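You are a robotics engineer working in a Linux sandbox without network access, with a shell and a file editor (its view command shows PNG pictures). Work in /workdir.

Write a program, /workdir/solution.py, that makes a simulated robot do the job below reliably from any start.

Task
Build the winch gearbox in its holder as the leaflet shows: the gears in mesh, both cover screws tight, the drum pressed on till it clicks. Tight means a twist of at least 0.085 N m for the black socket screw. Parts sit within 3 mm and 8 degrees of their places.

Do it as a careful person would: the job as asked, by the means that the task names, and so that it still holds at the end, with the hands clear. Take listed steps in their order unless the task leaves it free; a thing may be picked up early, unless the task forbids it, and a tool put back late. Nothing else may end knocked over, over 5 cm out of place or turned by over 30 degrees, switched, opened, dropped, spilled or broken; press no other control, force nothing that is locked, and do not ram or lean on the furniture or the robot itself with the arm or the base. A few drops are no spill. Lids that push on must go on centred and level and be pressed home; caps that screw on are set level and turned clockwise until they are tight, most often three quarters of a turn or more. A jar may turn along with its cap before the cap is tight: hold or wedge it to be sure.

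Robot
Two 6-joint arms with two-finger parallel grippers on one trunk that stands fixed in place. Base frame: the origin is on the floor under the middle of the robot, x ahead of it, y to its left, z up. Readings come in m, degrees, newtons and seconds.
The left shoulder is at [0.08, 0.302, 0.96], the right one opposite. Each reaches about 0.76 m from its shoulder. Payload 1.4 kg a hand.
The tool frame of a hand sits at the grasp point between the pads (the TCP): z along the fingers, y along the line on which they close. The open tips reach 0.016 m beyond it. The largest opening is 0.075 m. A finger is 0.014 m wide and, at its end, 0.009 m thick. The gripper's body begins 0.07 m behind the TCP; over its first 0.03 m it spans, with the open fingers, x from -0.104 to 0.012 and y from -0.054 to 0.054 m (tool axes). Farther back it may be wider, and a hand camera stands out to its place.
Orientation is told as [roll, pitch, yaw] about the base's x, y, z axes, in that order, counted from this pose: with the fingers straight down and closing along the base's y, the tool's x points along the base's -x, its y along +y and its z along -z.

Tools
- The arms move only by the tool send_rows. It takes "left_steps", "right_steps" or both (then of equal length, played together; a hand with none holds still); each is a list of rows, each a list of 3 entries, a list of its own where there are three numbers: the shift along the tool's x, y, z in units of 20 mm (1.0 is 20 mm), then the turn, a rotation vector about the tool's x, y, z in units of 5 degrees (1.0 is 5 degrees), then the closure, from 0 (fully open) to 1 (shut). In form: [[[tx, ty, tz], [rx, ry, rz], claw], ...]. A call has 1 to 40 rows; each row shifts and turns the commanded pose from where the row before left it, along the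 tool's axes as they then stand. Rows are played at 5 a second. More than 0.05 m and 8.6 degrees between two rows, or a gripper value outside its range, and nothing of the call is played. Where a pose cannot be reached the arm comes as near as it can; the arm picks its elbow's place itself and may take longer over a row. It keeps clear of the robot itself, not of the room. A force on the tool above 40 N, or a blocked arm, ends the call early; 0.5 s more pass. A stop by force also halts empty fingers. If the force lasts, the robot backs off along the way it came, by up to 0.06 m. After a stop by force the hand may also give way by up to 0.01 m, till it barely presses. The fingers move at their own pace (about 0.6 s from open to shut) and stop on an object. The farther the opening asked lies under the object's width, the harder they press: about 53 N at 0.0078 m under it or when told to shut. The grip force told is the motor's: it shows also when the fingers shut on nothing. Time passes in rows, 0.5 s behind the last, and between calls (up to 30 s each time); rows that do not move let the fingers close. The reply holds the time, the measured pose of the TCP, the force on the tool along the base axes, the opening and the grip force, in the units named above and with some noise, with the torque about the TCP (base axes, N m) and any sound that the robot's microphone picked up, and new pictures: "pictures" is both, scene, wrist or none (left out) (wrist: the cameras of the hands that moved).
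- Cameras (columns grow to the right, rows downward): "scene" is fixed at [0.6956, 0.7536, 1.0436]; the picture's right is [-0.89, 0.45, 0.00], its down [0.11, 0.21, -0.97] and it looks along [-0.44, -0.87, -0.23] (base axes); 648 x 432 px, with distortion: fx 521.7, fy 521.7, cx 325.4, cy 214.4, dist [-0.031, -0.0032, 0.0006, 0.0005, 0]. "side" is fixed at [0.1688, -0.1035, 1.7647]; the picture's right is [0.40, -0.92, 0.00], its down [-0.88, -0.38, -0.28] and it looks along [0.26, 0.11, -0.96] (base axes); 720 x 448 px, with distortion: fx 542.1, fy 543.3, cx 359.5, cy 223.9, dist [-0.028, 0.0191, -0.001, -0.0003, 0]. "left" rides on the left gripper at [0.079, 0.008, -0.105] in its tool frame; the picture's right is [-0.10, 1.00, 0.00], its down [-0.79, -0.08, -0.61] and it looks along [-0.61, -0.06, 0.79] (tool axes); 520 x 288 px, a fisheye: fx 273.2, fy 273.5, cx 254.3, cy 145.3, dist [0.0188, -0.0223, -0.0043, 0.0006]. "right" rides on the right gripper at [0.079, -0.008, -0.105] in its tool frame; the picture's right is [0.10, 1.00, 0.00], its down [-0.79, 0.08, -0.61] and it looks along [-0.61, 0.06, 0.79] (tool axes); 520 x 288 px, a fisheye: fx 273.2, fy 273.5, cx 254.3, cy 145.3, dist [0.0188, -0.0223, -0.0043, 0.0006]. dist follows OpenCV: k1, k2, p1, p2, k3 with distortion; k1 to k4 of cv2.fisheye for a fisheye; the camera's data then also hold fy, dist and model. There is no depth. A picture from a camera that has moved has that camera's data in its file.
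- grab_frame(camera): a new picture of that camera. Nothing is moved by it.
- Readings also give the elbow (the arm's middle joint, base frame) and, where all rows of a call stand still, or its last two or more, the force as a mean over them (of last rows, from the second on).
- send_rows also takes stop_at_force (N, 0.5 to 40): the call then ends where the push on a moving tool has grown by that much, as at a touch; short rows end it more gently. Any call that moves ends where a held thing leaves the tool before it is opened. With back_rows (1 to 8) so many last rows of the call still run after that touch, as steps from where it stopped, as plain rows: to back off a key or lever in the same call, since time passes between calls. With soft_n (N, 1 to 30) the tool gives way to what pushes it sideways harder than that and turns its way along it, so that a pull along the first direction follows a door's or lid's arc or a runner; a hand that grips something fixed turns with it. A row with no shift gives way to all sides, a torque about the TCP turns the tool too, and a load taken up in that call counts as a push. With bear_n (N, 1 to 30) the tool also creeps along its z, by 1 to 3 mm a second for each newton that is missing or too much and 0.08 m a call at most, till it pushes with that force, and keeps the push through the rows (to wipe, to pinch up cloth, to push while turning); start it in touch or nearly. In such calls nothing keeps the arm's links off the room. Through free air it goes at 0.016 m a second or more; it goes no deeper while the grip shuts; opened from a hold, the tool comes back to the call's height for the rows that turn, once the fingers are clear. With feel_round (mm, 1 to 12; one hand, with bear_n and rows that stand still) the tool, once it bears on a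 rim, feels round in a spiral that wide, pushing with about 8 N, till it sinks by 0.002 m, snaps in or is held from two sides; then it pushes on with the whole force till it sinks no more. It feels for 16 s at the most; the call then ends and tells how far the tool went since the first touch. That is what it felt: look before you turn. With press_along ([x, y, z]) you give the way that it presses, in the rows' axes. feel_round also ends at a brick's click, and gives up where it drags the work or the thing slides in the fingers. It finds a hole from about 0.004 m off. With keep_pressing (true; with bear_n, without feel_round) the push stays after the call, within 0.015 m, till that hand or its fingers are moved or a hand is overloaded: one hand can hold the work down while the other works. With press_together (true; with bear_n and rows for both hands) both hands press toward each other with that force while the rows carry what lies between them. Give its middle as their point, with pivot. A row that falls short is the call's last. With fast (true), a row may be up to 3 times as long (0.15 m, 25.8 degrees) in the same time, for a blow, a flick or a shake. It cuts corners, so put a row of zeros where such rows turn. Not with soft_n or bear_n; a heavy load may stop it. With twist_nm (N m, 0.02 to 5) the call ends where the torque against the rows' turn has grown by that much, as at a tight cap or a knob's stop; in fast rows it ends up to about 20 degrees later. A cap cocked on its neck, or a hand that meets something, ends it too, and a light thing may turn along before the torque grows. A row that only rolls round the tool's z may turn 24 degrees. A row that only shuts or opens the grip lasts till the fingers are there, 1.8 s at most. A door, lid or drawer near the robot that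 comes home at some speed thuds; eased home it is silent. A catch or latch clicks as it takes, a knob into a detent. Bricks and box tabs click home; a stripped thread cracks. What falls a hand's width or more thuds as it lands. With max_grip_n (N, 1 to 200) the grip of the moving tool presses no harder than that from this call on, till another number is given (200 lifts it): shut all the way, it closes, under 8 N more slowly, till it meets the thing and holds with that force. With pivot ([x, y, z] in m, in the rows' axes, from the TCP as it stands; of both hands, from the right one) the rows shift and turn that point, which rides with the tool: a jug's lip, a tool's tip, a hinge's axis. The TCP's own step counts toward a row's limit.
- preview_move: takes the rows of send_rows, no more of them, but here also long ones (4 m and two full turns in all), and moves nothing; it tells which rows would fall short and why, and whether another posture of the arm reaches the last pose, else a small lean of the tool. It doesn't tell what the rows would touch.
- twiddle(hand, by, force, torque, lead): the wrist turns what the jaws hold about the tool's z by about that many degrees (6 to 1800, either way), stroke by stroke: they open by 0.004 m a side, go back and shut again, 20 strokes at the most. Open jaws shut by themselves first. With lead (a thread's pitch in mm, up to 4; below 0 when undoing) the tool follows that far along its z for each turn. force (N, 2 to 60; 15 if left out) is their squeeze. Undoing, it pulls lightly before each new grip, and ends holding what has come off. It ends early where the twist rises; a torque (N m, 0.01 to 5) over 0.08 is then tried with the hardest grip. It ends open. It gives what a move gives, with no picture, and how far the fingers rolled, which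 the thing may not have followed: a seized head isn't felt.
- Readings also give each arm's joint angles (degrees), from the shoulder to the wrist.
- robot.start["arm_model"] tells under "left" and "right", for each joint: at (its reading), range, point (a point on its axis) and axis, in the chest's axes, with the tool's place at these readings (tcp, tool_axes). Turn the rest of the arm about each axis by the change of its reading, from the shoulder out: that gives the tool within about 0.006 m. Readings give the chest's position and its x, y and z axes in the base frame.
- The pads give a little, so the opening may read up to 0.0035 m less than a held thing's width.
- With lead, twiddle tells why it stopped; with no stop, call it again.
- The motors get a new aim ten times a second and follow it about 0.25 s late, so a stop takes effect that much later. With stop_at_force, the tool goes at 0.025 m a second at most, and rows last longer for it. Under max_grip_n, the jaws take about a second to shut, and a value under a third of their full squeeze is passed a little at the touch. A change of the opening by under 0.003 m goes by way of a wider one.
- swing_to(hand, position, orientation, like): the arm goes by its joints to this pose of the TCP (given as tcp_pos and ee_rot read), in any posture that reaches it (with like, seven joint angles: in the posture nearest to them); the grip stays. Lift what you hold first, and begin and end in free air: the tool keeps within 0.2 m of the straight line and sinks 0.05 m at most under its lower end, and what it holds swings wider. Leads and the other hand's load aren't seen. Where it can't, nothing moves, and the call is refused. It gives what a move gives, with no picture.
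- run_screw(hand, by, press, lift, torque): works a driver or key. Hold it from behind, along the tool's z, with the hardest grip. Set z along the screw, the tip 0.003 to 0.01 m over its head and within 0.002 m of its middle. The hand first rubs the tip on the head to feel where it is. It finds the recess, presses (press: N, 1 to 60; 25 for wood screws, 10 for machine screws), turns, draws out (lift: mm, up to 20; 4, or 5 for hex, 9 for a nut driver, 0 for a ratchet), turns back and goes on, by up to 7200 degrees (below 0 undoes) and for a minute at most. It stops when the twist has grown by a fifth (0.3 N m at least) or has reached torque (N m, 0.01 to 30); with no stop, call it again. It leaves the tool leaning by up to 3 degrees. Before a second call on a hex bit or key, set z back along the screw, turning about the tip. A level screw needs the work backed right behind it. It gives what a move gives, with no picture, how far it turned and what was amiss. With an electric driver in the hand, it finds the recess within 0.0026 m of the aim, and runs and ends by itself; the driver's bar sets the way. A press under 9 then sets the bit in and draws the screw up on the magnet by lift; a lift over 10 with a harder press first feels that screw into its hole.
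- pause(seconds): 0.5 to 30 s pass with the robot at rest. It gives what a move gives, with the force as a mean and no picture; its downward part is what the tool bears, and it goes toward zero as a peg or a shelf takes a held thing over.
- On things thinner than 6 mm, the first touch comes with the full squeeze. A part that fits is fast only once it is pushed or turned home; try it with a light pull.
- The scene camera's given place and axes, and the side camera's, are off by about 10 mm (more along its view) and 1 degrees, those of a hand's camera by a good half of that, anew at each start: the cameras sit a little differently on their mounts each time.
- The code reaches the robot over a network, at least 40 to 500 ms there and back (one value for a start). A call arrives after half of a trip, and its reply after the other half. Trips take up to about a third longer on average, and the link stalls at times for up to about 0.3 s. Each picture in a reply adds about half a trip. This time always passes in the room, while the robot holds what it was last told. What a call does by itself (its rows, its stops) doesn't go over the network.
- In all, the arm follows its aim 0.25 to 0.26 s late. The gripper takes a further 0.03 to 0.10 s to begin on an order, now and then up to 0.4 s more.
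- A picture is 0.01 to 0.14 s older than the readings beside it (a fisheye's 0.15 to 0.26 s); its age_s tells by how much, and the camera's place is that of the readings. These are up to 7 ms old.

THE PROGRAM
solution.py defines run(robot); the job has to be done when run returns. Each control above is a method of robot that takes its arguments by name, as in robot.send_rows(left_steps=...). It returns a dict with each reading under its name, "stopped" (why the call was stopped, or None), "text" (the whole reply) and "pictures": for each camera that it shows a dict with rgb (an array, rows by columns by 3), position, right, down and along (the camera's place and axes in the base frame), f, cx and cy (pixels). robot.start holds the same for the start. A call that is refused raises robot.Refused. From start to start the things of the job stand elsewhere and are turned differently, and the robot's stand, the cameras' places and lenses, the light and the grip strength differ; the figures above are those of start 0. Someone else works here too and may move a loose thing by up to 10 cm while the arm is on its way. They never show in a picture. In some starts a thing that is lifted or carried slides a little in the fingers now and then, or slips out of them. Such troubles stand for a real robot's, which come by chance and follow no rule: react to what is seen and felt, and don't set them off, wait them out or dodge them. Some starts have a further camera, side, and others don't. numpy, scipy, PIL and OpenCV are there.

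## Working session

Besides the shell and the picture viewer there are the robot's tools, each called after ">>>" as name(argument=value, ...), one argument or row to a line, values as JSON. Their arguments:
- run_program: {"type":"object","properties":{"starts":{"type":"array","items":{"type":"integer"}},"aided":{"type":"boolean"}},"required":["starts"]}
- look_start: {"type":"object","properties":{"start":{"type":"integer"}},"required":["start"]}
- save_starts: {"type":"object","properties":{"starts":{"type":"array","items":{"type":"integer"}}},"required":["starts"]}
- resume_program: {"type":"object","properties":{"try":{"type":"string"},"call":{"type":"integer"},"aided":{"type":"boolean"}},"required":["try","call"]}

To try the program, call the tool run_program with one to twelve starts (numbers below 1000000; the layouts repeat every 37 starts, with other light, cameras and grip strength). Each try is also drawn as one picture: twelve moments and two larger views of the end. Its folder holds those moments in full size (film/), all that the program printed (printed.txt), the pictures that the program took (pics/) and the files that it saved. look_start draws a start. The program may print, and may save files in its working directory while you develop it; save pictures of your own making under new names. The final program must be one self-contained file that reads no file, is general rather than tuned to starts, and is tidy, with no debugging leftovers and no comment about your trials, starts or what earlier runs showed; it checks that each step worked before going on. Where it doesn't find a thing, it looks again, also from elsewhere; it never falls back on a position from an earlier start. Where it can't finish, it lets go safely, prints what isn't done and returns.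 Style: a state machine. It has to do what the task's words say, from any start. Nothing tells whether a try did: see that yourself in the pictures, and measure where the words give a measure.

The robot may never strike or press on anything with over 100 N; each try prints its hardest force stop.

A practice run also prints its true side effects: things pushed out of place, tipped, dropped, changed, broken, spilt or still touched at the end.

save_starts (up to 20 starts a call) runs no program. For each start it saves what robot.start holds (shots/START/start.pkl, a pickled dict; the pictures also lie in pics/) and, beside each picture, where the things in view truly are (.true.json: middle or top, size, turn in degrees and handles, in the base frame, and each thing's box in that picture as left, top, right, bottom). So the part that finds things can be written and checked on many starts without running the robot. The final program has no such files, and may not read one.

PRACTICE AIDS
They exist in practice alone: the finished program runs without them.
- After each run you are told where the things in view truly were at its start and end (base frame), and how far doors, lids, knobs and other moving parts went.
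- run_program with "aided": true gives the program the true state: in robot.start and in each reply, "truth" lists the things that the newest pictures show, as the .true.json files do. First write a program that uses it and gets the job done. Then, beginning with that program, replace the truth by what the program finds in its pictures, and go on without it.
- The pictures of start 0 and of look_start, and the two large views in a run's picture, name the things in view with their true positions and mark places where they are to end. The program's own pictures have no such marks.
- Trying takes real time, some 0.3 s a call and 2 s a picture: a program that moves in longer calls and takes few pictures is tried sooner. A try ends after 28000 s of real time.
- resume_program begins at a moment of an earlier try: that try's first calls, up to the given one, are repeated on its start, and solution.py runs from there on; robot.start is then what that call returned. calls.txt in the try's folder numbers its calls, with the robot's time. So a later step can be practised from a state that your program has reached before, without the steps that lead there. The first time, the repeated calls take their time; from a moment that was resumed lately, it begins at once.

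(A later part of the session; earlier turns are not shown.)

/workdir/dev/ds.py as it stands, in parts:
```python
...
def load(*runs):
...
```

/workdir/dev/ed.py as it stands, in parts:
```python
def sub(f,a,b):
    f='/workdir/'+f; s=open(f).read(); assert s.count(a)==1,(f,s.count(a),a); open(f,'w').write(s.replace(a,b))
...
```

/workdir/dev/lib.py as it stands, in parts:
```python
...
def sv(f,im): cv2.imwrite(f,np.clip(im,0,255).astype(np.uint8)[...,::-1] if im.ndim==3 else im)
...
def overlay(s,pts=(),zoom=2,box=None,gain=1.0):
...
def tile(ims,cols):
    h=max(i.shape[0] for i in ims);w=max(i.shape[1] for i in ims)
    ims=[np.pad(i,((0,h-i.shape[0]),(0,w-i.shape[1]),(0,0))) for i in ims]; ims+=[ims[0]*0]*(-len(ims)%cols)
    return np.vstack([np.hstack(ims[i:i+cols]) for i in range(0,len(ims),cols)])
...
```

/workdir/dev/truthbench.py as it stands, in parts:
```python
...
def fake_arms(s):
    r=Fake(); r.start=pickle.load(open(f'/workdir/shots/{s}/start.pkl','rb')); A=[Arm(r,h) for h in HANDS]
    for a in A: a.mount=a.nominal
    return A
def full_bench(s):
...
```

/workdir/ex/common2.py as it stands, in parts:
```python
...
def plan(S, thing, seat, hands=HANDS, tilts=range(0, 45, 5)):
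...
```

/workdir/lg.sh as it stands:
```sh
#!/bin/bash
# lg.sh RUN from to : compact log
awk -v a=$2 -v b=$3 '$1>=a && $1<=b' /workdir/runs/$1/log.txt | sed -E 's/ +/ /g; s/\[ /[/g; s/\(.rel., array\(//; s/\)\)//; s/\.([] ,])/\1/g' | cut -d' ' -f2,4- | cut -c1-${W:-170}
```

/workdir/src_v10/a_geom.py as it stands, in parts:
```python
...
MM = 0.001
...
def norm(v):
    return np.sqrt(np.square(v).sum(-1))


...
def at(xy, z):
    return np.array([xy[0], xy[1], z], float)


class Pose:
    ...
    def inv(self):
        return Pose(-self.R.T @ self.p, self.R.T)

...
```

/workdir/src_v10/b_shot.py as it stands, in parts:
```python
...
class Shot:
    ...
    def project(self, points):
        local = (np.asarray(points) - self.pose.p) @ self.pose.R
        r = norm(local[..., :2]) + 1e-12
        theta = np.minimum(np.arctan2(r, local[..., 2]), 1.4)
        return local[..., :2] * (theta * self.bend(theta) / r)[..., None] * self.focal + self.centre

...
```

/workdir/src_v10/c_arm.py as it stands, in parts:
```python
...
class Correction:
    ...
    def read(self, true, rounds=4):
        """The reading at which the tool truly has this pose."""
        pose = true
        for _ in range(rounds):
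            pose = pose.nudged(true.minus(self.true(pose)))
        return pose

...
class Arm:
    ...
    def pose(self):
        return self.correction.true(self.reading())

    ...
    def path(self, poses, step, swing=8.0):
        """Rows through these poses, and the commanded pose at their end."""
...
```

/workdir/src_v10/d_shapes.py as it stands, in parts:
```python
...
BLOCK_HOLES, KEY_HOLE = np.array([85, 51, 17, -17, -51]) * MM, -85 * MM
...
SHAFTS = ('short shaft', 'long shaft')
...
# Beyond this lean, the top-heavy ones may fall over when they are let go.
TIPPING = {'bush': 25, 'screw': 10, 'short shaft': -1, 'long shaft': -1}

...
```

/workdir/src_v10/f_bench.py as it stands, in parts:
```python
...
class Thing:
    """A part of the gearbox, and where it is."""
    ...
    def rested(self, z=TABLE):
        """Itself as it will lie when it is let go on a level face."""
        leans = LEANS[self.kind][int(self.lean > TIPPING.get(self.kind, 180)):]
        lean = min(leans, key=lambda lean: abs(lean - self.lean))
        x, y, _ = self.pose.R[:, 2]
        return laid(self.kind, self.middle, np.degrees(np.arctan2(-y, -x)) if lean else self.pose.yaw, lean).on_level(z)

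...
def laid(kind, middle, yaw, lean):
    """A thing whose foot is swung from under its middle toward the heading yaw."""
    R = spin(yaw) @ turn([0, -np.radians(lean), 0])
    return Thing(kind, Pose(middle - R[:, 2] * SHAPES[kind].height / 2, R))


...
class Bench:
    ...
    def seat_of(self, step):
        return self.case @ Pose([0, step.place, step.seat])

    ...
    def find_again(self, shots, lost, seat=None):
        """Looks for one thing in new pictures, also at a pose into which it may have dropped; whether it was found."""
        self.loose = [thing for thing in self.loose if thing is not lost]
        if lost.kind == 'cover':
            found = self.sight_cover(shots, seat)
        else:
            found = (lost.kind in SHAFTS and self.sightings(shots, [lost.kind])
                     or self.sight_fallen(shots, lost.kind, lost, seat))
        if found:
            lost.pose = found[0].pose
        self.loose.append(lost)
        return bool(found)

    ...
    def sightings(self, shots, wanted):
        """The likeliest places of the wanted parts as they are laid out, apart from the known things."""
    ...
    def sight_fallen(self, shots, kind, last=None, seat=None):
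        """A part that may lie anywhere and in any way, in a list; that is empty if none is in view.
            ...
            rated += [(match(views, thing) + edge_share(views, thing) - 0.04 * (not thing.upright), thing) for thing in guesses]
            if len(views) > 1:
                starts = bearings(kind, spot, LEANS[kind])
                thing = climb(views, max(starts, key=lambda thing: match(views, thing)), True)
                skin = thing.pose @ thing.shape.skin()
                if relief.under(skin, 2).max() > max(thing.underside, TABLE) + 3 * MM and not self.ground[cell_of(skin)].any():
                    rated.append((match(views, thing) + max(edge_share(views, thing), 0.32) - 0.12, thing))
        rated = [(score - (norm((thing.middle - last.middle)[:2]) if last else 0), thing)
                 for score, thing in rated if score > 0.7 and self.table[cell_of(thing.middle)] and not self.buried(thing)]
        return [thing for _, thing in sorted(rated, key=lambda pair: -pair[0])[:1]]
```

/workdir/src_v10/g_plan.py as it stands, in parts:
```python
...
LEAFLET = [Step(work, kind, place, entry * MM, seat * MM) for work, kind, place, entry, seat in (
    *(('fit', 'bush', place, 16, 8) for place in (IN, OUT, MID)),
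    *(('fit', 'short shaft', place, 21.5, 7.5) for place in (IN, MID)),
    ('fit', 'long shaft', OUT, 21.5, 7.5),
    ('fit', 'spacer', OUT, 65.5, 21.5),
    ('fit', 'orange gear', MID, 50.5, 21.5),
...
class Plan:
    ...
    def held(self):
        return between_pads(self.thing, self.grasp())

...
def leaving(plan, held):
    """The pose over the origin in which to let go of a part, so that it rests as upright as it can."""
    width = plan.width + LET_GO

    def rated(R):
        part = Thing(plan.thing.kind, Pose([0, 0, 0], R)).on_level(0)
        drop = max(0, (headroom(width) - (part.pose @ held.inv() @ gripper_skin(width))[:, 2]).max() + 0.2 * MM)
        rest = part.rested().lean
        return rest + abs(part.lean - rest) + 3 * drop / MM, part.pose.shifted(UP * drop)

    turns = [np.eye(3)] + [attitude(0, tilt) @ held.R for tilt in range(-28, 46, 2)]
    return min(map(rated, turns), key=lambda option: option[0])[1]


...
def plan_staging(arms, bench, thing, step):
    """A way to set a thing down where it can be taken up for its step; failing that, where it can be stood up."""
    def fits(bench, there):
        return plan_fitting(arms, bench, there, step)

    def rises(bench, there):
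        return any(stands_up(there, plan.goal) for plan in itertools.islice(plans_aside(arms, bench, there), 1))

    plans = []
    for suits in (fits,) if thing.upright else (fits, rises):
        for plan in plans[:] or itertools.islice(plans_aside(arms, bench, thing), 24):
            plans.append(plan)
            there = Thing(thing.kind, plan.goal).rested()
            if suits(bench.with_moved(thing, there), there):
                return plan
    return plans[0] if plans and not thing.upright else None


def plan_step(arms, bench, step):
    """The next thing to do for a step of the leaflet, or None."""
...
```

>>> run_program(
  starts=[30,31,32,36],
  aided=true,
)

```text
start 30: the program ran to its end; ended at 633 s after 254 calls; force stops 0; side effects: none; picture: runs/042_start30/film.png
truly, at the start (base frame, m): bronze bush middle [0.629, 0.112, 0.747], turned -23.0 degrees; short steel shaft middle [0.565, 0.181, 0.769], turned -91.0 degrees; bronze bush middle [0.48, 0.069, 0.747], turned -176.0 degrees; short steel shaft middle [0.564, 0.147, 0.769], turned -91.0 degrees; bronze bush middle [0.273, 0.149, 0.747], turned -87.0 degrees; long steel shaft middle [0.564, 0.113, 0.777], turned -91.0 degrees; black spacer middle [0.426, 0.17, 0.744], turned 64.0 degrees; orange double gear middle [0.326, -0.221, 0.749], turned 180.0 degrees; white pinion middle [0.354, 0.223, 0.749], turned 159.0 degrees; blue output gear middle [0.624, -0.157, 0.744], turned 84.0 degrees; clear gearbox cover middle [0.485, -0.157, 0.753], turned -119.0 degrees; black socket screw middle [0.295, 0.282, 0.748], turned 35.0 degrees; black socket screw middle [0.521, 0.282, 0.748], turned -109.0 degrees; red winch drum middle [0.274, -0.056, 0.751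], turned 119.0 degrees; address label middle [0.496, 0.39, 0.815], turned -90.0 degrees; purple gearbox case middle [0.38, 0.0, 0.763], turned -90.0 degrees
truly, at the end (base frame, m): bronze bush middle [0.379, 0.007, 0.755], turned -75.0 degrees; short steel shaft middle [0.38, 0.038, 0.769], turned 112.0 degrees; bronze bush middle [0.38, -0.022, 0.755], turned 159.0 degrees; short steel shaft middle [0.4, 0.0, 0.759], turned -45.0 degrees; bronze bush middle [0.38, 0.038, 0.755], turned -135.0 degrees; long steel shaft middle [0.565, 0.113, 0.777], turned -91.0 degrees; black spacer middle [0.426, 0.17, 0.744], turned 64.0 degrees; orange double gear middle [0.326, -0.221, 0.749], turned 180.0 degrees; white pinion middle [0.354, 0.223, 0.749], turned 159.0 degrees; blue output gear middle [0.624, -0.157, 0.744], turned 84.0 degrees; clear gearbox cover middle [0.485, -0.157, 0.753], turned -119.0 degrees; black socket screw middle [0.295, 0.282, 0.748], turned 35.0 degrees; black socket screw middle [0.521, 0.282, 0.748], turned -109.0 degrees; red winch drum middle [0.274, -0.056, 0.751], turned 119.0 degrees; address label middle [0.496, 0.39, 0.815], turned -90.0 degrees; purple gearbox case middle [0.38, 0.0, 0.763], turned -90.0 degrees
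truly, parts that move: teal mailer right inner wall turns from 90 (shut) to 0 (open) degrees: -0 at the start, -0 to -0 on the way, -0 at the end; teal mailer right front ear turns from 90 (shut) to 0 (open) degrees: -0 at the start, -0 to -0 on the way, -0 at the end
carry: dropped on purpose
carry: dropped on purpose
feel: the short shaft is not at its place
choose: the short shaft was not found
choose: the short shaft was not found
Traceback (most recent call last):
  File "solution.py", line 2694, in run
    dev_main(REC)
    ~~~~~~~~^^^^^
  File "solution.py", line 2761, in dev_main
    JOB.run()
    ~~~~~~~^^
  File "solution.py", line 2019, in run
    state = state()
  File "solution.py", line 2707, in g
    try: nxt = f(self)
               ~^^^^^^
  File "solution.py", line 2806, in _r
    if self.troubles > 3: raise ValueError('too many troubles')
                          ^^^^^^^^^^^^^^^^^^^^^^^^^^^^^^^^^^^^^
ValueError: too many troubles

start 31: the program ran to its end; ended at 720 s after 277 calls; force stops 0; side effects: none; picture: runs/042_start31/film.png
truly, at the start (base frame, m): bronze bush middle [0.336, 0.22, 0.747], turned 122.0 degrees; short steel shaft middle [0.541, 0.216, 0.769], turned -92.0 degrees; bronze bush middle [0.319, -0.128, 0.747], turned 147.0 degrees; short steel shaft middle [0.54, 0.182, 0.769], turned -92.0 degrees; bronze bush middle [0.475, 0.234, 0.747], turned 179.0 degrees; long steel shaft middle [0.539, 0.148, 0.777], turned -92.0 degrees; black spacer middle [0.455, 0.279, 0.744], turned 124.0 degrees; orange double gear middle [0.469, -0.03, 0.749], turned 89.0 degrees; white pinion middle [0.44, 0.156, 0.749], turned 42.0 degrees; blue output gear middle [0.483, -0.106, 0.744], turned 35.0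 degrees; clear gearbox cover middle [0.58, -0.127, 0.753], turned -110.0 degrees; black socket screw middle [0.615, 0.011, 0.748], turned -163.0 degrees; black socket screw middle [0.432, 0.041, 0.748], turned -43.0 degrees; red winch drum middle [0.261, 0.1, 0.751], turned -124.0 degrees; address label middle [0.496, 0.39, 0.815], turned -90.0 degrees; red-handled hex key middle [0.536, 0.046, 0.789], turned -92.0 degrees
truly, at the end (base frame, m): bronze bush middle [0.38, 0.039, 0.755], turned 40.0 degrees; short steel shaft middle [0.38, 0.009, 0.769], turned -26.0 degrees; bronze bush middle [0.381, -0.022, 0.755], turned 169.0 degrees; short steel shaft middle [0.38, 0.039, 0.769], turned 119.0 degrees; bronze bush middle [0.38, 0.009, 0.755], turned 138.0 degrees; long steel shaft middle [0.488, -0.208, 0.743], turned -165.0 degrees; black spacer middle [0.455, 0.279, 0.744], turned 124.0 degrees; orange double gear middle [0.469, -0.03, 0.749], turned 89.0 degrees; white pinion middle [0.44, 0.156, 0.749], turned 42.0 degrees; blue output gear middle [0.483, -0.106, 0.744], turned 35.0 degrees; clear gearbox cover middle [0.58, -0.127, 0.753], turned -110.0 degrees; black socket screw middle [0.615, 0.011, 0.748], turned -163.0 degrees; black socket screw middle [0.432, 0.041, 0.748], turned -43.0 degrees; red winch drum middle [0.261, 0.1, 0.751], turned -124.0 degrees; cover rest middle [0.581, -0.124, 0.745], turned -110.0 degrees; purple gearbox case middle [0.38, 0.0, 0.763], turned -90.0 degrees
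truly, parts that move: teal mailer right inner wall turns from 90 (shut) to 0 (open) degrees: -0 at the start, -0 to -0 on the way, -0 at the end; teal mailer right front ear turns from 90 (shut) to 0 (open) degrees: -0 at the start, -0 to -0 on the way, -0 at the end
carry: dropped on purpose
carry: dropped on purpose
carry: dropped on purpose
approach: the hand did not get to its place
examine: the long shaft is not where it was
approach: the hand did not get to its place
Traceback (most recent call last):
  File "solution.py", line 2694, in run
    dev_main(REC)
    ~~~~~~~~^^^^^
  File "solution.py", line 2761, in dev_main
    JOB.run()
    ~~~~~~~^^
  File "solution.py", line 2019, in run
    state = state()
  File "solution.py", line 2707, in g
    try: nxt = f(self)
               ~^^^^^^
  File "solution.py", line 2806, in _r
    if self.troubles > 3: raise ValueError('too many troubles')
                          ^^^^^^^^^^^^^^^^^^^^^^^^^^^^^^^^^^^^^
ValueError: too many troubles

start 32: the program ran to its end; ended at 920 s after 285 calls; force stops 0; side effects: none; picture: runs/042_start32/film.png
truly, at the start (base frame, m): bronze bush middle [0.299, 0.272, 0.747], turned 98.0 degrees; short steel shaft middle [0.516, 0.267, 0.769], turned -96.0 degrees; bronze bush middle [0.387, 0.242, 0.747], turned 117.0 degrees; short steel shaft middle [0.512, 0.233, 0.769], turned -96.0 degrees; bronze bush middle [0.28, 0.201, 0.747], turned -176.0 degrees; long steel shaft middle [0.509, 0.199, 0.777], turned -96.0 degrees; black spacer middle [0.605, 0.078, 0.744], turned -93.0 degrees; orange double gear middle [0.225, 0.024, 0.749], turned -96.0 degrees; white pinion middle [0.361, 0.198, 0.749], turned -141.0 degrees; blue output gear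 middle [0.505, -0.15, 0.744], turned 177.0 degrees; clear gearbox cover middle [0.504, -0.006, 0.753], turned -93.0 degrees; black socket screw middle [0.447, -0.068, 0.748], turned -69.0 degrees; black socket screw middle [0.461, -0.162, 0.748], turned -153.0 degrees; red winch drum middle [0.246, 0.139, 0.751], turned -78.0 degrees; purple gearbox case middle [0.33, 0.05, 0.763], turned -90.0 degrees; red-handled hex key middle [0.498, 0.098, 0.789], turned -96.0 degrees
truly, at the end (base frame, m): bronze bush middle [0.33, 0.058, 0.755], turned 40.0 degrees; short steel shaft middle [0.41, 0.008, 0.743], turned -135.0 degrees; bronze bush middle [0.329, 0.027, 0.755], turned 117.0 degrees; short steel shaft middle [0.331, 0.088, 0.769], turned 132.0 degrees; bronze bush middle [0.331, 0.088, 0.755], turned 121.0 degrees; long steel shaft middle [0.508, 0.2, 0.777], turned -96.0 degrees; black spacer middle [0.605, 0.078, 0.744], turned -93.0 degrees; orange double gear middle [0.225, 0.024, 0.749], turned -96.0 degrees; white pinion middle [0.361, 0.198, 0.749], turned -141.0 degrees; blue output gear middle [0.505, -0.15, 0.744], turned 177.0 degrees; clear gearbox cover middle [0.504, -0.006, 0.753], turned -93.0 degrees; black socket screw middle [0.447, -0.068, 0.748], turned -69.0 degrees; black socket screw middle [0.461, -0.162, 0.748], turned -153.0 degrees; red winch drum middle [0.246, 0.139, 0.751], turned -78.0 degrees; purple gearbox case middle [0.33, 0.05, 0.763], turned -90.0 degrees; cover rest middle [0.504, -0.003, 0.745], turned -93.0 degrees
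truly, parts that move: teal mailer right inner wall turns from 90 (shut) to 0 (open) degrees: -0 at the start, -0 to -0 on the way, -0 at the end
carry: dropped on purpose
py", line 673, in snap
    self.send(self.still(1), self.aim, pictures='wrist')
    ~~~~~~~~~^^^^^^^^^^^^^^^^^^^^^^^^^^^^^^^^^^^^^^^^^^^
  File "solution.py", line 2790, in _inject
    if left is None or not JOB.held or k or not JOB.plan.step or len(rows) < 12: return _send_plain(self, rows, aim, **k)
                                                                                        ~~~~~~~~~~~^^^^^^^^^^^^^^^^^^^^^^
  File "solution.py", line 2728, in _s
    if REC.t > CAP[0]: L('## CAP'); raise ValueError('cap')
                                    ^^^^^^^^^^^^^^^^^^^^^^^
ValueError: cap

start 36: the program ran to its end; ended at 906 s after 318 calls; force stops 0; side effects: none; picture: runs/042_start36/film.png
truly, at the start (base frame, m): bronze bush middle [0.278, 0.191, 0.747], turned 55.0 degrees; short steel shaft middle [0.476, 0.101, 0.769], turned -69.0 degrees; bronze bush middle [0.333, 0.184, 0.747], turned -8.0 degrees; short steel shaft middle [0.488, 0.069, 0.769], turned -69.0 degrees; bronze bush middle [0.602, 0.103, 0.747], turned -78.0 degrees; long steel shaft middle [0.501, 0.038, 0.777], turned -69.0 degrees; black spacer middle [0.613, 0.057, 0.744], turned 96.0 degrees; orange double gear middle [0.334, -0.198, 0.749], turned 160.0 degrees; white pinion middle [0.548, -0.193, 0.749], turned 128.0 degrees; blue output gear middle [0.304, -0.28, 0.744], turned -130.0 degrees; clear gearbox cover middle [0.463, -0.175, 0.753], turned -88.0 degrees; black socket screw middle [0.581, -0.241, 0.748], turned -152.0 degrees; black socket screw middle [0.473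, 0.231, 0.748], turned 148.0 degrees; red winch drum middle [0.545, -0.125, 0.751], turned 42.0 degrees; purple gearbox case middle [0.38, -0.05, 0.763], turned -90.0 degrees; red-handled hex key middle [0.537, -0.057, 0.789], turned -69.0 degrees
truly, at the end (base frame, m): bronze bush middle [0.38, -0.072, 0.755], turned 124.0 degrees; short steel shaft middle [0.381, -0.012, 0.769], turned -33.0 degrees; bronze bush middle [0.381, -0.012, 0.755], turned -69.0 degrees; short steel shaft middle [0.537, 0.152, 0.743], turned -105.0 degrees; bronze bush middle [0.38, -0.042, 0.755], turned -120.0 degrees; long steel shaft middle [0.483, 0.043, 0.777], turned -74.0 degrees; black spacer middle [0.613, 0.057, 0.744], turned 96.0 degrees; orange double gear middle [0.334, -0.198, 0.749], turned 160.0 degrees; white pinion middle [0.548, -0.193, 0.749], turned 128.0 degrees; blue output gear middle [0.304, -0.28, 0.744], turned -130.0 degrees; clear gearbox cover middle [0.463, -0.175, 0.753], turned -88.0 degrees; black socket screw middle [0.581, -0.241, 0.748], turned -152.0 degrees; black socket screw middle [0.473, 0.231, 0.748], turned 148.0 degrees; red winch drum middle [0.545, -0.125, 0.751], turned 42.0 degrees; drilled parts block middle [0.492, 0.029, 0.752], turned -63.0 degrees; label feeder middle [0.541, 0.34, 0.777], turned -90.0 degrees
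truly, parts that move: teal mailer right front ear turns from 90 (shut) to 0 (open) degrees: -0 at the start, -0 to -0 on the way, -0 at the end; teal mailer right inner wall turns from 90 (shut) to 0 (open) degrees: -0 at the start, -0 to -0 on the way, -0 at the end
approach: the bush is not where it was
carry: dropped on purpose
grip: the fingers stand 0 mm apart on the short shaft
grip: the fingers stand 0 mm apart on the short shaft
grip: the fingers stand 0 mm apart on the short shaft
py", line 673, in snap
    self.send(self.still(1), self.aim, pictures='wrist')
    ~~~~~~~~~^^^^^^^^^^^^^^^^^^^^^^^^^^^^^^^^^^^^^^^^^^^
  File "solution.py", line 2790, in _inject
    if left is None or not JOB.held or k or not JOB.plan.step or len(rows) < 12: return _send_plain(self, rows, aim, **k)
                                                                                        ~~~~~~~~~~~^^^^^^^^^^^^^^^^^^^^^^
  File "solution.py", line 2728, in _s
    if REC.t > CAP[0]: L('## CAP'); raise ValueError('cap')
                                    ^^^^^^^^^^^^^^^^^^^^^^^
ValueError: cap
```

```bash
cd /workdir; for s in 30 31 32 36; do echo "--- $s"; grep -E "## DROP|TROUBLE|found |  plan .*shaft" runs/042_start$s/log.txt | cut -c1-190; done; tail -5 /tmp/det.txt; cat /tmp/plan.txt
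```

```text
--- 30
 115  265.4    plan short shaft [565.2 182.1 748. ] left (96, 4, 0, False) 20.00 goal [379.8  37.6 748.2] -84 step 8.23  tilt 4
 126  294.6 ## DROP short shaft [440.2  87.3 792.2] rel [60.5 87.7 52.2] w 0.00
 126  294.6 !! TROUBLE dropped on purpose
 133  314.1    found short shaft [459.1 101.7 761.5] 0 0 ([0.459, 0.102, 0.761], 0, 172.0) examine
 137  325.4    found short shaft [459.9 101.9 761.5] 0 0 ([0.459, 0.102, 0.761], 0, 172.0) choose
 137  325.4    plan short shaft [459.9 101.9 740. ] left (-24, 4, 0, False) 20.00 goal [379.8  37.6 748.2] -84 step 9.12  tilt 4
 153  358.8    plan short shaft [564.4 147.2 748. ] left (-12, 20, 0, False) 20.00 goal [379.6   7.7 748.2] -48 step 9.82  tilt 20
 163  378.9 ## DROP short shaft [381.1   8.6 781. ] rel [ 1.5  8.9 41. ] w 0.00
 163  378.9 !! TROUBLE dropped on purpose
 176  415.7    found short shaft [381.1   8.6 761.5] 0 0 ([0.4, 0.0, 0.759], 90, -45.0) feel
 183  431.1 !! TROUBLE the short shaft is not at its place
 196  466.6    found short shaft [379.6   7.7 769. ] 0 0 ([0.4, 0.0, 0.759], 90, -45.0) survey
 225  543.8 !! TROUBLE the short shaft was not found
 254  632.6 !! TROUBLE the short shaft was not found
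--- 31
 104  243.0    plan short shaft [541.2 216.8 748. ] left (-12, 8, 0, False) 20.00 goal [380.2  38.5 748.2] -96 step 8.72  tilt 8
 114  264.5 ## DROP short shaft [378.   37.3 791.7] rel [-2.1 36.7 51.7] w 0.00
 114  264.5 !! TROUBLE dropped on purpose
 121  285.7    found short shaft [404.2  95.  743. ] 97 90 ([0.403, 0.095, 0.746], 97, -176.0) examine
 125  300.5    found short shaft [403.1  93.7 743. ] 95 90 ([0.403, 0.095, 0.746], 97, -176.0) choose
 125  300.5    plan short shaft [540.  182.3 748. ] left (48, 8, 0, False) 20.00 goal [380.2  38.5 748.2] -96 step 8.54  tilt 8
 144  341.5    plan short shaft [404.9  72.3 743. ] left (0, 47, 0, False) 20.00 goal [380.    8.6 748.2] -132 step 5.48 BLIND tilt -43
 154  359.8 ## DROP short shaft [374.4  14.  802.6] rel [-5.6 13.4 62.6] w 0.00
 154  359.8 !! TROUBLE dropped on purpose
 161  383.9    found short shaft [363.6  18.4 759. ] 26 90 ([0.365, 0.019, 0.759], 90, 116.0) examine
 165  396.8    found short shaft [366.3  19.6 759. ] 26 90 ([0.365, 0.019, 0.759], 90, 116.0) choose
 165  396.8    plan short shaft [385.6  29.  759. ] left (0, 50, 0, False) 20.00 goal [380.    8.6 748.2] -132 step 5.08 BLIND tilt -40
 182  433.6    plan long shaft [539. 148. 748.] left (-12, 12, 0, False) 20.00 goal [379.9 -21.5 748.2] -48 step 10.03  tilt 12
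 192  456.1 ## DROP long shaft [376.  -23.3 786. ] rel [ -4.  -23.8  46. ] w 0.00
 192  456.1 !! TROUBLE dropped on purpose
 199  476.2    found long shaft [375.7 -28.9 765. ] 52 90 ([0.374, -0.032, 0.764], 101, 15.0) examine
 204  497.7    found long shaft [374.8 -30.8 765. ] 58 90 ([0.374, -0.032, 0.764], 101, 15.0) choose
 204  497.7    plan long shaft [359.3 -55.3 765. ] right (180, 50, 0, False) 20.00 goal [ 481. -181.  749.] -75 ASIDE -1.59 BLIND tilt 44
 220  570.0    found long shaft [ 486.1 -208.3  743. ] 104 90 ([0.488, -0.208, 0.743], 90, -165.0) choose
 220  570.0    plan long shaft [ 479.2 -180.1  743. ] right (0, 47, 0, False) 20.00 goal [379.9 -21.5 748.2] -36 step 3.17 BLIND tilt -43
 224  578.4 !! TROUBLE the hand did not get to its place
 235  593.5    found long shaft [537.   81.3 777. ] 0 0 ([0.488, -0.208, 0.743], 90, -165.0) examine
 240  616.1 !! TROUBLE the long shaft is not where it was
 273  712.5    found long shaft [ 489.1 -207.3  743. ] 105 90 ([0.488, -0.208, 0.743], 90, -165.0) choose
 273  712.5    plan long shaft [ 481.5 -179.3  743. ] right (0, 47, 0, False) 20.00 goal [379.9 -21.5 748.2] -36 step 1.82 BLIND tilt -43
 277  720.2 !! TROUBLE the hand did not get to its place
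--- 32
  92  221.2    plan short shaft [506.3 278.  748. ] left (0, 4, 0, False) 20.00 goal [319.9  97.9 748.2] -96 step 9.06  tilt 4
 102  244.2 ## DROP short shaft [317.8  97.4 791.5] rel [-2.1 37.5 51.5] w 0.00
 102  244.2 !! TROUBLE dropped on purpose
 109  265.0    found short shaft [351.7 152.4 743. ] 90 90 ([0.359, 0.143, 0.746], 98, 172.0) examine
 113  275.5    found short shaft [350.5 148.4 743. ] 87 90 ([0.359, 0.143, 0.746], 98, 172.0) choose
 113  275.5    plan short shaft [502.7 244.3 748. ] left (36, 4, 0, False) 20.00 goal [319.9  97.9 748.2] -96 step 8.98  tilt 4
 133  319.5    plan short shaft [349.3 126.9 743. ] left (0, 40, 0, False) 20.00 goal [417.   3. 743.] -30 ASIDE 2.98 BLIND tilt 40
 148  384.6    found short shaft [397.7  15.4 743. ] -30 90 ([0.407, 0.005, 0.743], 90, -120.0) choose
 148  384.6    plan short shaft [416.3   4.7 743. ] left (0, 30, 0, False) 20.00 goal [417.   3. 743.] -45 ASIDE 2.78 BLIND tilt 30
 163  444.2    found short shaft [402.2  17.1 743. ] -45 90 ([0.412, 0.007, 0.743], 90, -135.0) choose
 163  444.2    plan short shaft [417.5   2.  743. ] left (0, 30, 0, False) 20.00 goal [417.   3. 743.] -45 ASIDE 2.78 BLIND tilt 30
 178  506.9    found short shaft [404.5  15.8 743. ] -46 90 ([0.413, 0.007, 0.743], 90, -135.0) choose
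 178  506.9    plan short shaft [419.3   0.2 743. ] left (0, 30, 0, False) 20.00 goal [417.   3. 743.] -45 ASIDE 2.78 BLIND tilt 30
 193  568.6    found short shaft [404.3  16.6 743. ] -45 90 ([0.412, 0.008, 0.743], 90, -135.0) choose
 193  568.6    plan short shaft [419.5   1.4 743. ] left (0, 30, 0, False) 20.00 goal [417.   3. 743.] -45 ASIDE 2.78 BLIND tilt 30
 208  627.4    found short shaft [403.9  16.4 743. ] -45 90 ([0.412, 0.008, 0.743], 90, -135.0) choose
 208  627.4    plan short shaft [419.1   1.3 743. ] left (0, 30, 0, False) 20.00 goal [417.   3. 743.] -45 ASIDE 2.78 BLIND tilt 30
 223  679.9    found short shaft [401.8  18.1 743. ] -47 90 ([0.411, 0.008, 0.743], 90, -135.0) choose
 223  679.9    plan short shaft [416.4   2.3 743. ] left (0, 30, 0, False) 20.00 goal [417.   3. 743.] -45 ASIDE 2.78 BLIND tilt 30
 238  731.6    found short shaft [405.2  16.1 743. ] -47 90 ([0.413, 0.007, 0.743], 90, -135.0) choose
 238  731.6    plan short shaft [419.8   0.3 743. ] left (0, 30, 0, False) 20.00 goal [417.   3. 743.] -45 ASIDE 2.78 BLIND tilt 30
 253  781.2    found short shaft [404.2  16.4 743. ] -45 90 ([0.412, 0.008, 0.743], 90, -135.0) choose
 253  781.2    plan short shaft [419.5   1.3 743. ] left (0, 30, 0, False) 20.00 goal [417.   3. 743.] -45 ASIDE 2.78 BLIND tilt 30
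 268  831.3    found short shaft [401.6  19.1 743. ] -48 90 ([0.41, 0.009, 0.743], 90, -135.0) choose
 268  831.3    plan short shaft [416.1   3.2 743. ] left (0, 30, 0, False) 20.00 goal [417.   3. 743.] -45 ASIDE 2.78 BLIND tilt 30
 283  889.0    found short shaft [401.5  17.1 743. ] -47 90 ([0.41, 0.008, 0.743], 90, -135.0) choose
 283  889.0    plan short shaft [416.2   1.3 743. ] left (0, 30, 0, False) 20.00 goal [417.   3. 743.] -45 ASIDE 2.78 BLIND tilt 30
--- 36
  56  137.2 !! TROUBLE the bush is not where it was
  63  155.1    found bush [309.1 118.3 746.8] 0 0 ([0.329, 0.108, 0.747], 0, 59.0) examine
  67  169.1    found bush [309.1 117.6 746.7] 0 0 ([0.329, 0.108, 0.747], 0, 59.0) choose
 123  279.6    plan short shaft [468.6  80.  748. ] right (12, 30, 0, False) 20.00 goal [360.8  -1.7 748.2] 84 step 8.92  tilt 30
 134  306.1 ## DROP short shaft [364.4  -3.4 790.1] rel [ 3.6 36.3 50.1] w 0.00
 134  306.1 !! TROUBLE dropped on purpose
 141  321.8    found short shaft [417.3  20.9 743. ] -2 90 ([0.437, 0.01, 0.743], 90, -92.0) examine
 146  343.8    found short shaft [416.5  20.6 743. ] -2 90 ([0.437, 0.01, 0.743], 90, -92.0) choose
 146  343.8    plan short shaft [456.3 111.5 748. ] right (48, 30, 0, False) 20.00 goal [360.8  -1.7 748.2] 84 step 8.81  tilt 30
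 163  379.8    plan short shaft [438.   19.9 743. ] left (0, 15, 0, False) 20.00 goal [537. 147. 743.] -15 ASIDE -1.68 BLIND tilt 14
 179  450.2    found short shaft [504.8 -14.5 769.5] 0 0 ([0.381, -0.012, 0.769], 0, -33.0) choose
 179  450.2    plan short shaft [504.8 -14.5 748. ] left (-60, 50, 0, False) 20.00 goal [360.7 -31.6 748.2] -60 step 8.04  tilt 50
 186  465.3 !! TROUBLE the fingers stand 0 mm apart on the short shaft
 195  494.6    found short shaft [521.5 153.1 743. ] 165 90 ([0.539, 0.142, 0.743], 90, -104.0) examine
 199  507.9    found short shaft [519.3 154.4 743. ] 165 90 ([0.539, 0.142, 0.743], 90, -104.0) choose
 199  507.9    plan short shaft [498.5 160.  743. ] left (180, 12, 0, False) 20.00 goal [537. 155. 743.] -105 ASIDE 1.74 BLIND tilt 12
 215  574.4    found short shaft [488.2  17.  769.5] 0 0 ([0.381, -0.012, 0.769], 0, -33.0) choose
 215  574.4    plan short shaft [488.2  17.  748. ] right (36, 20, 0, False) 20.00 goal [360.7 -31.6 748.2] 48 step 9.70  tilt 20
 223  593.8 !! TROUBLE the fingers stand 0 mm apart on the short shaft
 231  621.5    found short shaft [530.9 134.8 743. ] 75 90 ([0.551, 0.125, 0.743], 90, 165.0) examine
 236  641.7    found short shaft [529.8 136.6 743. ] 74 90 ([0.551, 0.125, 0.743], 90, 165.0) choose
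 236  641.7    plan short shaft [535.7 157.2 743. ] left (0, 20, 0, False) 20.00 goal [537. 155. 743.] -15 ASIDE 1.52 BLIND tilt 20
 251  696.1    found short shaft [517.4 162.2 743. ] -16 90 ([0.536, 0.152, 0.743], 90, 75.0) choose
 251  696.1    plan short shaft [538.  156.1 743. ] left (0, 47, 0, False) 20.00 goal [537. 155. 743.] -15 ASIDE 3.27 BLIND tilt 44
 266  738.9    found short shaft [500.1 -13.4 769.5] 0 0 ([0.381, -0.012, 0.769], 0, -33.0) choose
 266  738.9    plan short shaft [500.1 -13.4 748. ] left (-84, 50, 0, False) 20.00 goal [360.7 -31.6 748.2] -60 step 7.06  tilt 50
 273  757.0 !! TROUBLE the fingers stand 0 mm apart on the short shaft
 281  784.0    found short shaft [521.2 158.7 743. ] 165 90 ([0.54, 0.148, 0.743], 90, 75.0) examine
 285  797.7    found short shaft [520.4 159.9 743. ] 164 90 ([0.54, 0.148, 0.743], 90, 75.0) choose
 285  797.7    plan short shaft [499.7 165.8 743. ] left (180, 12, 0, False) 20.00 goal [537. 155. 743.] -105 ASIDE 1.74 BLIND tilt 12
 301  846.8    found short shaft [530.1 136.7 743. ] 74 90 ([0.551, 0.125, 0.743], 90, -15.0) choose
 301  846.8    plan short shaft [536.  157.3 743. ] left (0, 20, 0, False) 20.00 goal [537. 155. 743.] -15 ASIDE 1.48 BLIND tilt 20
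 316  888.8    found short shaft [517.3 162.4 743. ] -15 90 ([0.537, 0.152, 0.743], 90, -105.0) choose
 316  888.8    plan short shaft [538.1 156.8 743. ] left (0, 47, 0, False) 20.00 goal [537. 155. 743.] -15 ASIDE 3.46 BLIND tilt 44
30 8s block [-0.1 -0.7] 0.1 cover [-0.2  0.1] -0.3
35 9s block [0.3 0.9] 0.2 cover [0.  0.4] -0.5
4 10s block [ 0.  -0.1] -0.3 cover [0.4 0. ] 0.4
7 11s block [0.1 0.5] -0.4 cover [-0.3 -0.8] 0.1
9 11s block [0.5 0.6] -0.5 cover [ 0.4 -0. ] 0.4
33 [0.38 0.  ] 11s  buL0 buR4 buL4 shL25 shL25 loL25 spR8 orR4 piL15 blL8 [L(-90, 50, 0, False)] coR8 scL8 scR8 drR4
6 [ 0.33 -0.1 ] 37s  buL0 buR-4 buR0 shR40 shL20 loR30 spL8 orR15 piL15 blR-4 coR-4 scR8 scL20 drR0
12 [0.39 0.02] 12s  buL0 buL12 buL4 shL8 shL15 loL20 spL8 orR4 piR8 blR8 [R(90, 20, 0, False)] coR4 scL20 [R(12, 30, 0, False)] scR8 drR4
14 [0.38 0.05] 11s  buL-4 buL12 [L(-12, 25, 0, False)] buL4 shL8 shL8 loL8 spL8 orL0 piL15 blR8 coR8 scL12 scL12 drR8
20 [0.33 0.05] 10s  buL-4 buR4 buL15 shL8 shL8 loL8 [R(36, 30, 0, False)] spR8 orL0 piR4 blR4 coR8 scL8 scL4 drR4
21 [0.38 0.  ] 54s  buL0 [L(-12, 25, 0, False)] buL12 [R(54, 45, 10, False)] buL4 shL8 shL12 loL15 spL8 orL4 piL15 blR4 coR12 scR8 scL20 drR4
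23 [0.38 0.  ] 27s  buL0 buL12 buL4 shL15 shL15 loL20 spL8 orR4 piL15 blR4 [R(90, 15, 0, False)] coR4 scL12 [R(24, 30, 0, False)] scR8 drR4
24 [0.33 0.05] 23s  buL-4 buL12 buL0 shL8 shL8 loL8 spL15 orL-4 piR8 blR4 coR8 scL20 [L(0, 30, 0, False)] scR8 drR4
26 [0.38 0.  ] 25s  buL0 buR4 [L(0, 20, 0, False)] buL4 shL8 shL12 loL15 spL8 orL4 [L(-12, 40, 0, False)] piL15 blR4 coR4 scR8 scR8 drR-4
27 [ 0.31 -0.1 ] 22s  buL4 buR-4 buL8 shR25 shR30 loR25 spR8 orR0 [R(24, 40, 0, False)] piL15 blR-4 coR-4 scR8 scR8 drR-4
29 [0.33 0.  ] 19s  buL-4 buR0 buL15 shL15 shL20 loL20 spL8 orL0 piL15 blL8 coR0 scL8 scR8 drL4
30 [0.38 0.  ] 26s  buL0 buL12 [L(-12, 30, 0, False)] buL4 shL25 shL15 loL20 spL8 orR4 piL15 [R(12, 30, 0, False)] blL8 coR4 scL8 scL8 drR4
32 [0.33 0.05] 25s  buL-4 buL12 buL0 shL8 shL8 loL8 [L(-72, 40, 0, False)] spL-4 orL0 piL15 blR4 coR15 scL20 scR8 drL0
36 [ 0.38 -0.05] 29s  buL0 buL12 [L(-24, 30, 0, False)] buL8 shR30 shL8 loL15 [L(-24, 40, 0, False)] spL8 orR0 piR8 blR0 coR0 scL8 scR15 drR0
1 [0.38 0.  ] 25s  buL0 buR4 [R(24, 20, 0, False)] buR4 shL8 shL12 loL15 spL8 orL4 piL15 blR4 coR4 scR8 scL25 drL8n
28 [0.28 0.09] 29s  buL-8 buL8 buL0 shL4 shL8 loL8 spL8 [R(168, 50, 0, False)] orL-4 piR8 [L(-48, 20, 0, False)] blL0 coR8 scL8 scR15 drL-4
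35 [0.26 0.07] 35s  buL-8 buL-14 [R(60, -8, 0, False)] buL0 shL8 shL8 loL8 spL8 orL0 piL15 [R(0, -21, 0, False)] blL0 coR8 scR-4 scR25 [R(168, 50, 0, False)] drL-4
31 [ 0.37 -0.  ] 18s  buL-4 buR4 buL4 shL4 shL8 loL15 spL8 orR8 piL15 blR4 [R(90, 25, 0, False)] coR4 scL8 [R(48, 47, 0, False)] scL8 drL4
18 [ 0.48 -0.05] 217s  NONE(bush [0.45 0.28]) buR8 NONE(bush [0.71 0.07]) shL40 shL40 loL40 spR15 NONE(orange gear [0.5 0.1]) piR15 blR8 [R(-70, 50, 10, False)] [R(-90, 15, 0, False)] scL15 scR15 drR8
```

```bash
cd /workdir && (timeout 280 python3 dev/replay.py 042_start32 > /tmp/r32.txt 2>&1 &  timeout 280 python3 dev/replay.py 042_start36 > /tmp/r36.txt 2>&1; wait); (timeout 280 python3 dev/replay.py 042_start30 > /tmp/r30.txt 2>&1 &  timeout 280 python3 dev/replay.py 042_start31 > /tmp/r31.txt 2>&1; wait); ls -la v/ds_042*
```

```text
-rw-r--r-- 1 agent agent 27197184 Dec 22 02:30 v/ds_042_start30.pkl
-rw-r--r-- 1 agent agent 35528290 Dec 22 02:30 v/ds_042_start31.pkl
-rw-r--r-- 1 agent agent 44194479 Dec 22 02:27 v/ds_042_start36.pkl
```

```bash
cd /workdir && W=260 ./lg.sh 042_start31 220 224 | tail -7; cat /tmp/det.txt | cut -c1-150 | grep -v "block .* cover [^A-Za-z]*$" | head; ls runs | grep -E "start(18|55)$"; ls v/bench_*; cat > /tmp/l18.py <<'E'
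exec(open('/workdir/dev/truthbench.py').read())
B,T=full_bench(18); A=fake_arms(18)
print(B.case.p,B.case.yaw)
for t in T: print(t['name'],t['centre'],t['yaw'],t.get('size'))
E
python3 /tmp/l18.py; ls shots/18/pics
```

```text
220 plan long shaft [479.2 -180.1 743 ] right (0, 47, 0, False) 20.00 goal [379.9 -21.5 748.2] -36 step 3.17 BLIND tilt -43
220 == approach long shaft
222 move _inject 27 [406 -264.5 801 ] F [-2 0 -1] w 19.80 right hand out of reach, approached as far as the arm can: row 19 (row 19: joint 6 at its end (1 is at the shoulder); short by 0.017 m and 2.0 degrees)
223 move _inject 14 [402.6 -265.4 809.5] F [2 1 -2] w 19.80 right hand out of reach, approached as far as the arm can: row 1 (row 1: joint 6 at its end (1 is at the shoulder); short by 0.011 m and 0.0 degrees)
224 move _inject 19 [397.9 -268.3 820.1] F [3 -1 -2] w 19.80 right hand out of reach, approached as far as the arm can: row 1 (row 1: joint 6 at its end (1 is at the shoulder); short by 0.012 m and 0.0 degrees)
224 !! TROUBLE the hand did not get to its place
224 == recover long shaft
13 14s block [0.2 0.1] -0.1 cover [ 0.1 -0.4] 0.4 | screw 75 is socket screw 1
23 9s block [ 0.6 -0.3] -0.1 cover [-0.4  0.2] 0.4 | screw 75 is socket screw 1
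022_start18
v/bench_038_start27_35.pkl
v/bench_038_start65_89.pkl
v/bench_039_start65_35.pkl
v/bench_039_start72_452.pkl
v/bench_041_start12_277.pkl
[ 0.48 -0.05  0.74] -0.0
bronze bush [0.454, 0.285, 0.747] 2.0 [0.017, 0.017, 0.014]
short steel shaft [0.643, 0.152, 0.769] -89.0 [0.006, 0.006, 0.043]
bronze bush [0.385, 0.02, 0.747] 90.0 [0.017, 0.017, 0.014]
short steel shaft [0.644, 0.118, 0.769] -89.0 [0.006, 0.006, 0.043]
bronze bush [0.711, 0.07, 0.747] -155.0 [0.017, 0.017, 0.014]
long steel shaft [0.644, 0.084, 0.777] -89.0 [0.006, 0.006, 0.058]
black spacer [0.423, 0.074, 0.744] -149.0 [0.011, 0.011, 0.009]
orange double gear [0.498, 0.099, 0.749] 178.0 [0.047, 0.048, 0.018]
white pinion [0.388, -0.146, 0.749] -93.0 [0.018, 0.017, 0.018]
blue output gear [0.427, -0.207, 0.744] 25.0 [0.047, 0.048, 0.009]
clear gearbox cover [0.683, -0.159, 0.753] -65.0 [0.132, 0.054, 0.006]
black socket screw [0.583, -0.286, 0.748] 43.0 [0.01, 0.01, 0.016]
black socket screw [0.52, 0.147, 0.748] -3.0 [0.01, 0.01, 0.016]
red winch drum [0.516, -0.23, 0.751] 41.0 [0.03, 0.03, 0.022]
purple gearbox case [0.48, -0.05, 0.763] -90.0 [0.132, 0.054, 0.038]
address label [0.596, 0.34, 0.815] -90.0 [0.05, 0.076, 0.0]
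000_left.json
000_left.png
000_left.true.json
000_right.json
000_right.png
000_right.true.json
000_scene.json
000_scene.png
000_scene.true.json
000_side.json
000_side.png
000_side.true.json
```

```bash
cd /workdir && cat > /tmp/e4.py <<'E'
import sys; sys.path.insert(0,'/workdir/dev')
from ed import *
f='src/f_bench.py'
sub(f,"""            found = (lost.kind in SHAFTS and self.sightings(shots, [lost.kind])
                     or self.sight_fallen(shots, lost.kind, lost, seat))
""","""            by_a_hole = lost.kind in SHAFTS and any(
                norm((self.block @ at((0, y), 0) - lost.pose.p)[:2]) < 5 * MM for y in BLOCK_HOLES if self.block)
            found = by_a_hole and self.sightings(shots, [lost.kind]) or self.sight_fallen(shots, lost.kind, lost, seat)
""")
sub('src/d_shapes.py',"'short shaft': -1, 'long shaft': -1}","'short shaft': 3, 'long shaft': 3}")
sub('src/g_plan.py',"for tilt in range(-28, 46, 2)]","for tilt in range(-50 if plan.thing.kind in SHAFTS else -28, 46)]")
E
python3 /tmp/e4.py; cat > /tmp/t32.py <<'E'
import sys,time; sys.path.insert(0,'/workdir/dev')
exec(open('/workdir/dev/truthbench.py').read())
for s,P,yaw in ((32,(.359,.143,.743),88),(32,(.41,.008,.743),-45),(36,(.437,.01,.743),-2),(36,(.54,.148,.743),165),(31,(.488,-.208,.743),104)):
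    B,T=full_bench(s); A=fake_arms(s); t0=time.time()
    B.loose=[t for t in B.loose if t.kind not in('bush','short shaft')]
    for st in LEAFLET[:4]: B.fitted.append(Thing(st.kind,B.seat_of(st)))
    th=laid('short shaft',np.array(P),yaw,90); B.loose.append(th); o=''
    for _ in range(4):
        p=plan_step(A,B,LEAFLET[4])
        if not p: o+=' NONE'; break
        o+=f' | {p.arm.hand} {p.angles} goal {np.round(p.goal.p*1e3)} lean {Thing(th.kind,p.goal).lean:.0f} tilt {(p.goal@p.held().inv()).tilt:.0f} {"STEP"*bool(p.step)}'
        if p.step: break
        th.pose=Thing(th.kind,p.goal).rested().pose
    print(s,f'{time.time()-t0:.0f}s',o,flush=True)
E
timeout 300 python3 /tmp/t32.py
```

```text
32 10s  | left (180, 4, 0, False) goal [425.   3. 743.] lean 90 tilt 4  | right (0, 47, 0, False) goal [330.  58. 748.] lean 0 tilt -43 STEP
32 2s  | right (0, 30, 0, False) goal [425.  -5. 743.] lean 90 tilt 30  | right (0, 47, 0, False) goal [330.  58. 748.] lean 0 tilt -43 STEP
36 90s  | left (0, 25, 0, False) goal [449.   3. 743.] lean 90 tilt 25  | left (0, 15, 0, False) goal [449.   3. 743.] lean 90 tilt 15  | left (0, 15, 0, False) goal [449.   3. 743.] lean 90 tilt 15  | left (0, 15, 0, False) goal [449.   3. 743.] lean 90 tilt 15 
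36 14s  | left (180, 15, 0, False) goal [473. 163. 743.] lean 90 tilt 15  | left (0, 40, 0, False) goal [441. 155. 750.] lean 2 tilt -48  | left (-84, 8, 0, False) goal [380. -42. 748.] lean 0 tilt 8 STEP
31 3s  | right (0, 40, 0, False) goal [ 489. -213.  750.] lean 2 tilt -48  | right (84, 8, 0, False) goal [372.   8. 748.] lean 0 tilt 8 STEP
```

```bash
cd /workdir && V=1 timeout 200 python3 dev/t_find.py 042_start30:176 | cut -c1-150 | tail -22; cat > /tmp/v2.py <<'E'
import sys,time; sys.path.insert(0,'/workdir/dev')
from ds import *
ims=[]
for run,n,P in (('042_start30',176,(.4,.0,.759)),):
    S=load(run); D=pickle.load(open(f'/workdir/v/ds_{run}.pkl','rb'))
    f=[f for f in D['finds'] if f['n']==n][0]; V=[s for s in S if s.n in f['ns']]
    for v in V:
        c=v.project(np.array(P)); ims.append(overlay(v,[],3,(c[0]-45,c[1]-45,c[0]+45,c[1]+45)))
sv('/workdir/v/a.png',tile(ims,6))
E
python3 /tmp/v2.py
```

```text
     [379.6   7.7 769. ] 0 0 3 0.0 0.22
     [386.4  -2.6 761.5] 0 0 3 0.05 0.19
     [414.8  11.9 761.5] 0 0 3 0.05 0.19
     [412.3 -11.5 743. ] 60 90 3 0.1 0.3
     [414.5  11.9 756.4] 31 60 3 0.28 0.22
     [388.7  -6.  761.5] 0 0 3 0.04 0.16
     [386.7 -29.8 743. ] 45 90 3 0.16 0.14
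     [393.5  14.9 777.5] 0 0 3 0.03 0.24
     [401.6   0.2 759. ] 45 90 3 0.29 0.0
     [392.2 -13.4 755. ] 69 123 3 0.28 0.15
     [398.3   3.2 761.5] 0 0 3 0.05 0.21
     [402.3 -14.8 743. ] 41 90 3 0.16 0.59
     [404.5  22.2 777.5] 0 0 3 0.02 0.2
     [400.3  -1.1 759. ] 45 90 3 0.3 0.41
     [280.2 -77.2 761.5] 0 0 3 0.04 0.25
     [286.9 -70.5 743. ] 0 90 3 0.0 0.34
     [395.4  34.9 761.5] 0 0 3 0.0 0.16
     [399.4  40.2 743. ] 135 90 3 0.0 0.14
     [393.8  14.8 777.5] 0 0 3 0.03 0.23
     [415.3  17.8 759. ] 75 90 3 0.05 0.27
042_start30 176 6 short shaft False seat [381.1   8.6 761.5] 0 0 | true (array([400.2,  -0. , 759. ]), -45.0, 90) 2.6s
```

View /workdir/v/a.png

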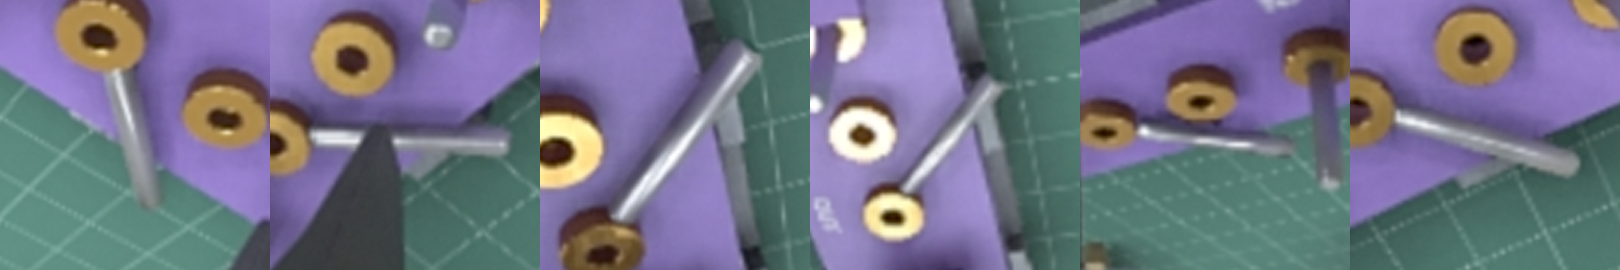

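```bash
cd /workdir && cat > /tmp/e5.py <<'E'
import sys; sys.path.insert(0,'/workdir/dev')
from ed import *
sub('src/f_bench.py',"if score > 0.7 and self.table","if score > 0.65 and self.table")
sub('src/g_plan.py',"    return plans[0] if plans and not thing.upright else None","    return next((plan for plan in plans if not thing.upright and norm(plan.goal.p - thing.pose.p) > 0.05), None)")
E
python3 /tmp/e5.py; (timeout 100 python3 dev/mock.py 12 1 ex/none.py | tail -2) ; rm -rf src_v10; cp -r src src_v10; ./mk.sh "dev/jobdev.py ex/e23.py"
```

```text
sim 840 calls 275 real 13 left 0
built
```

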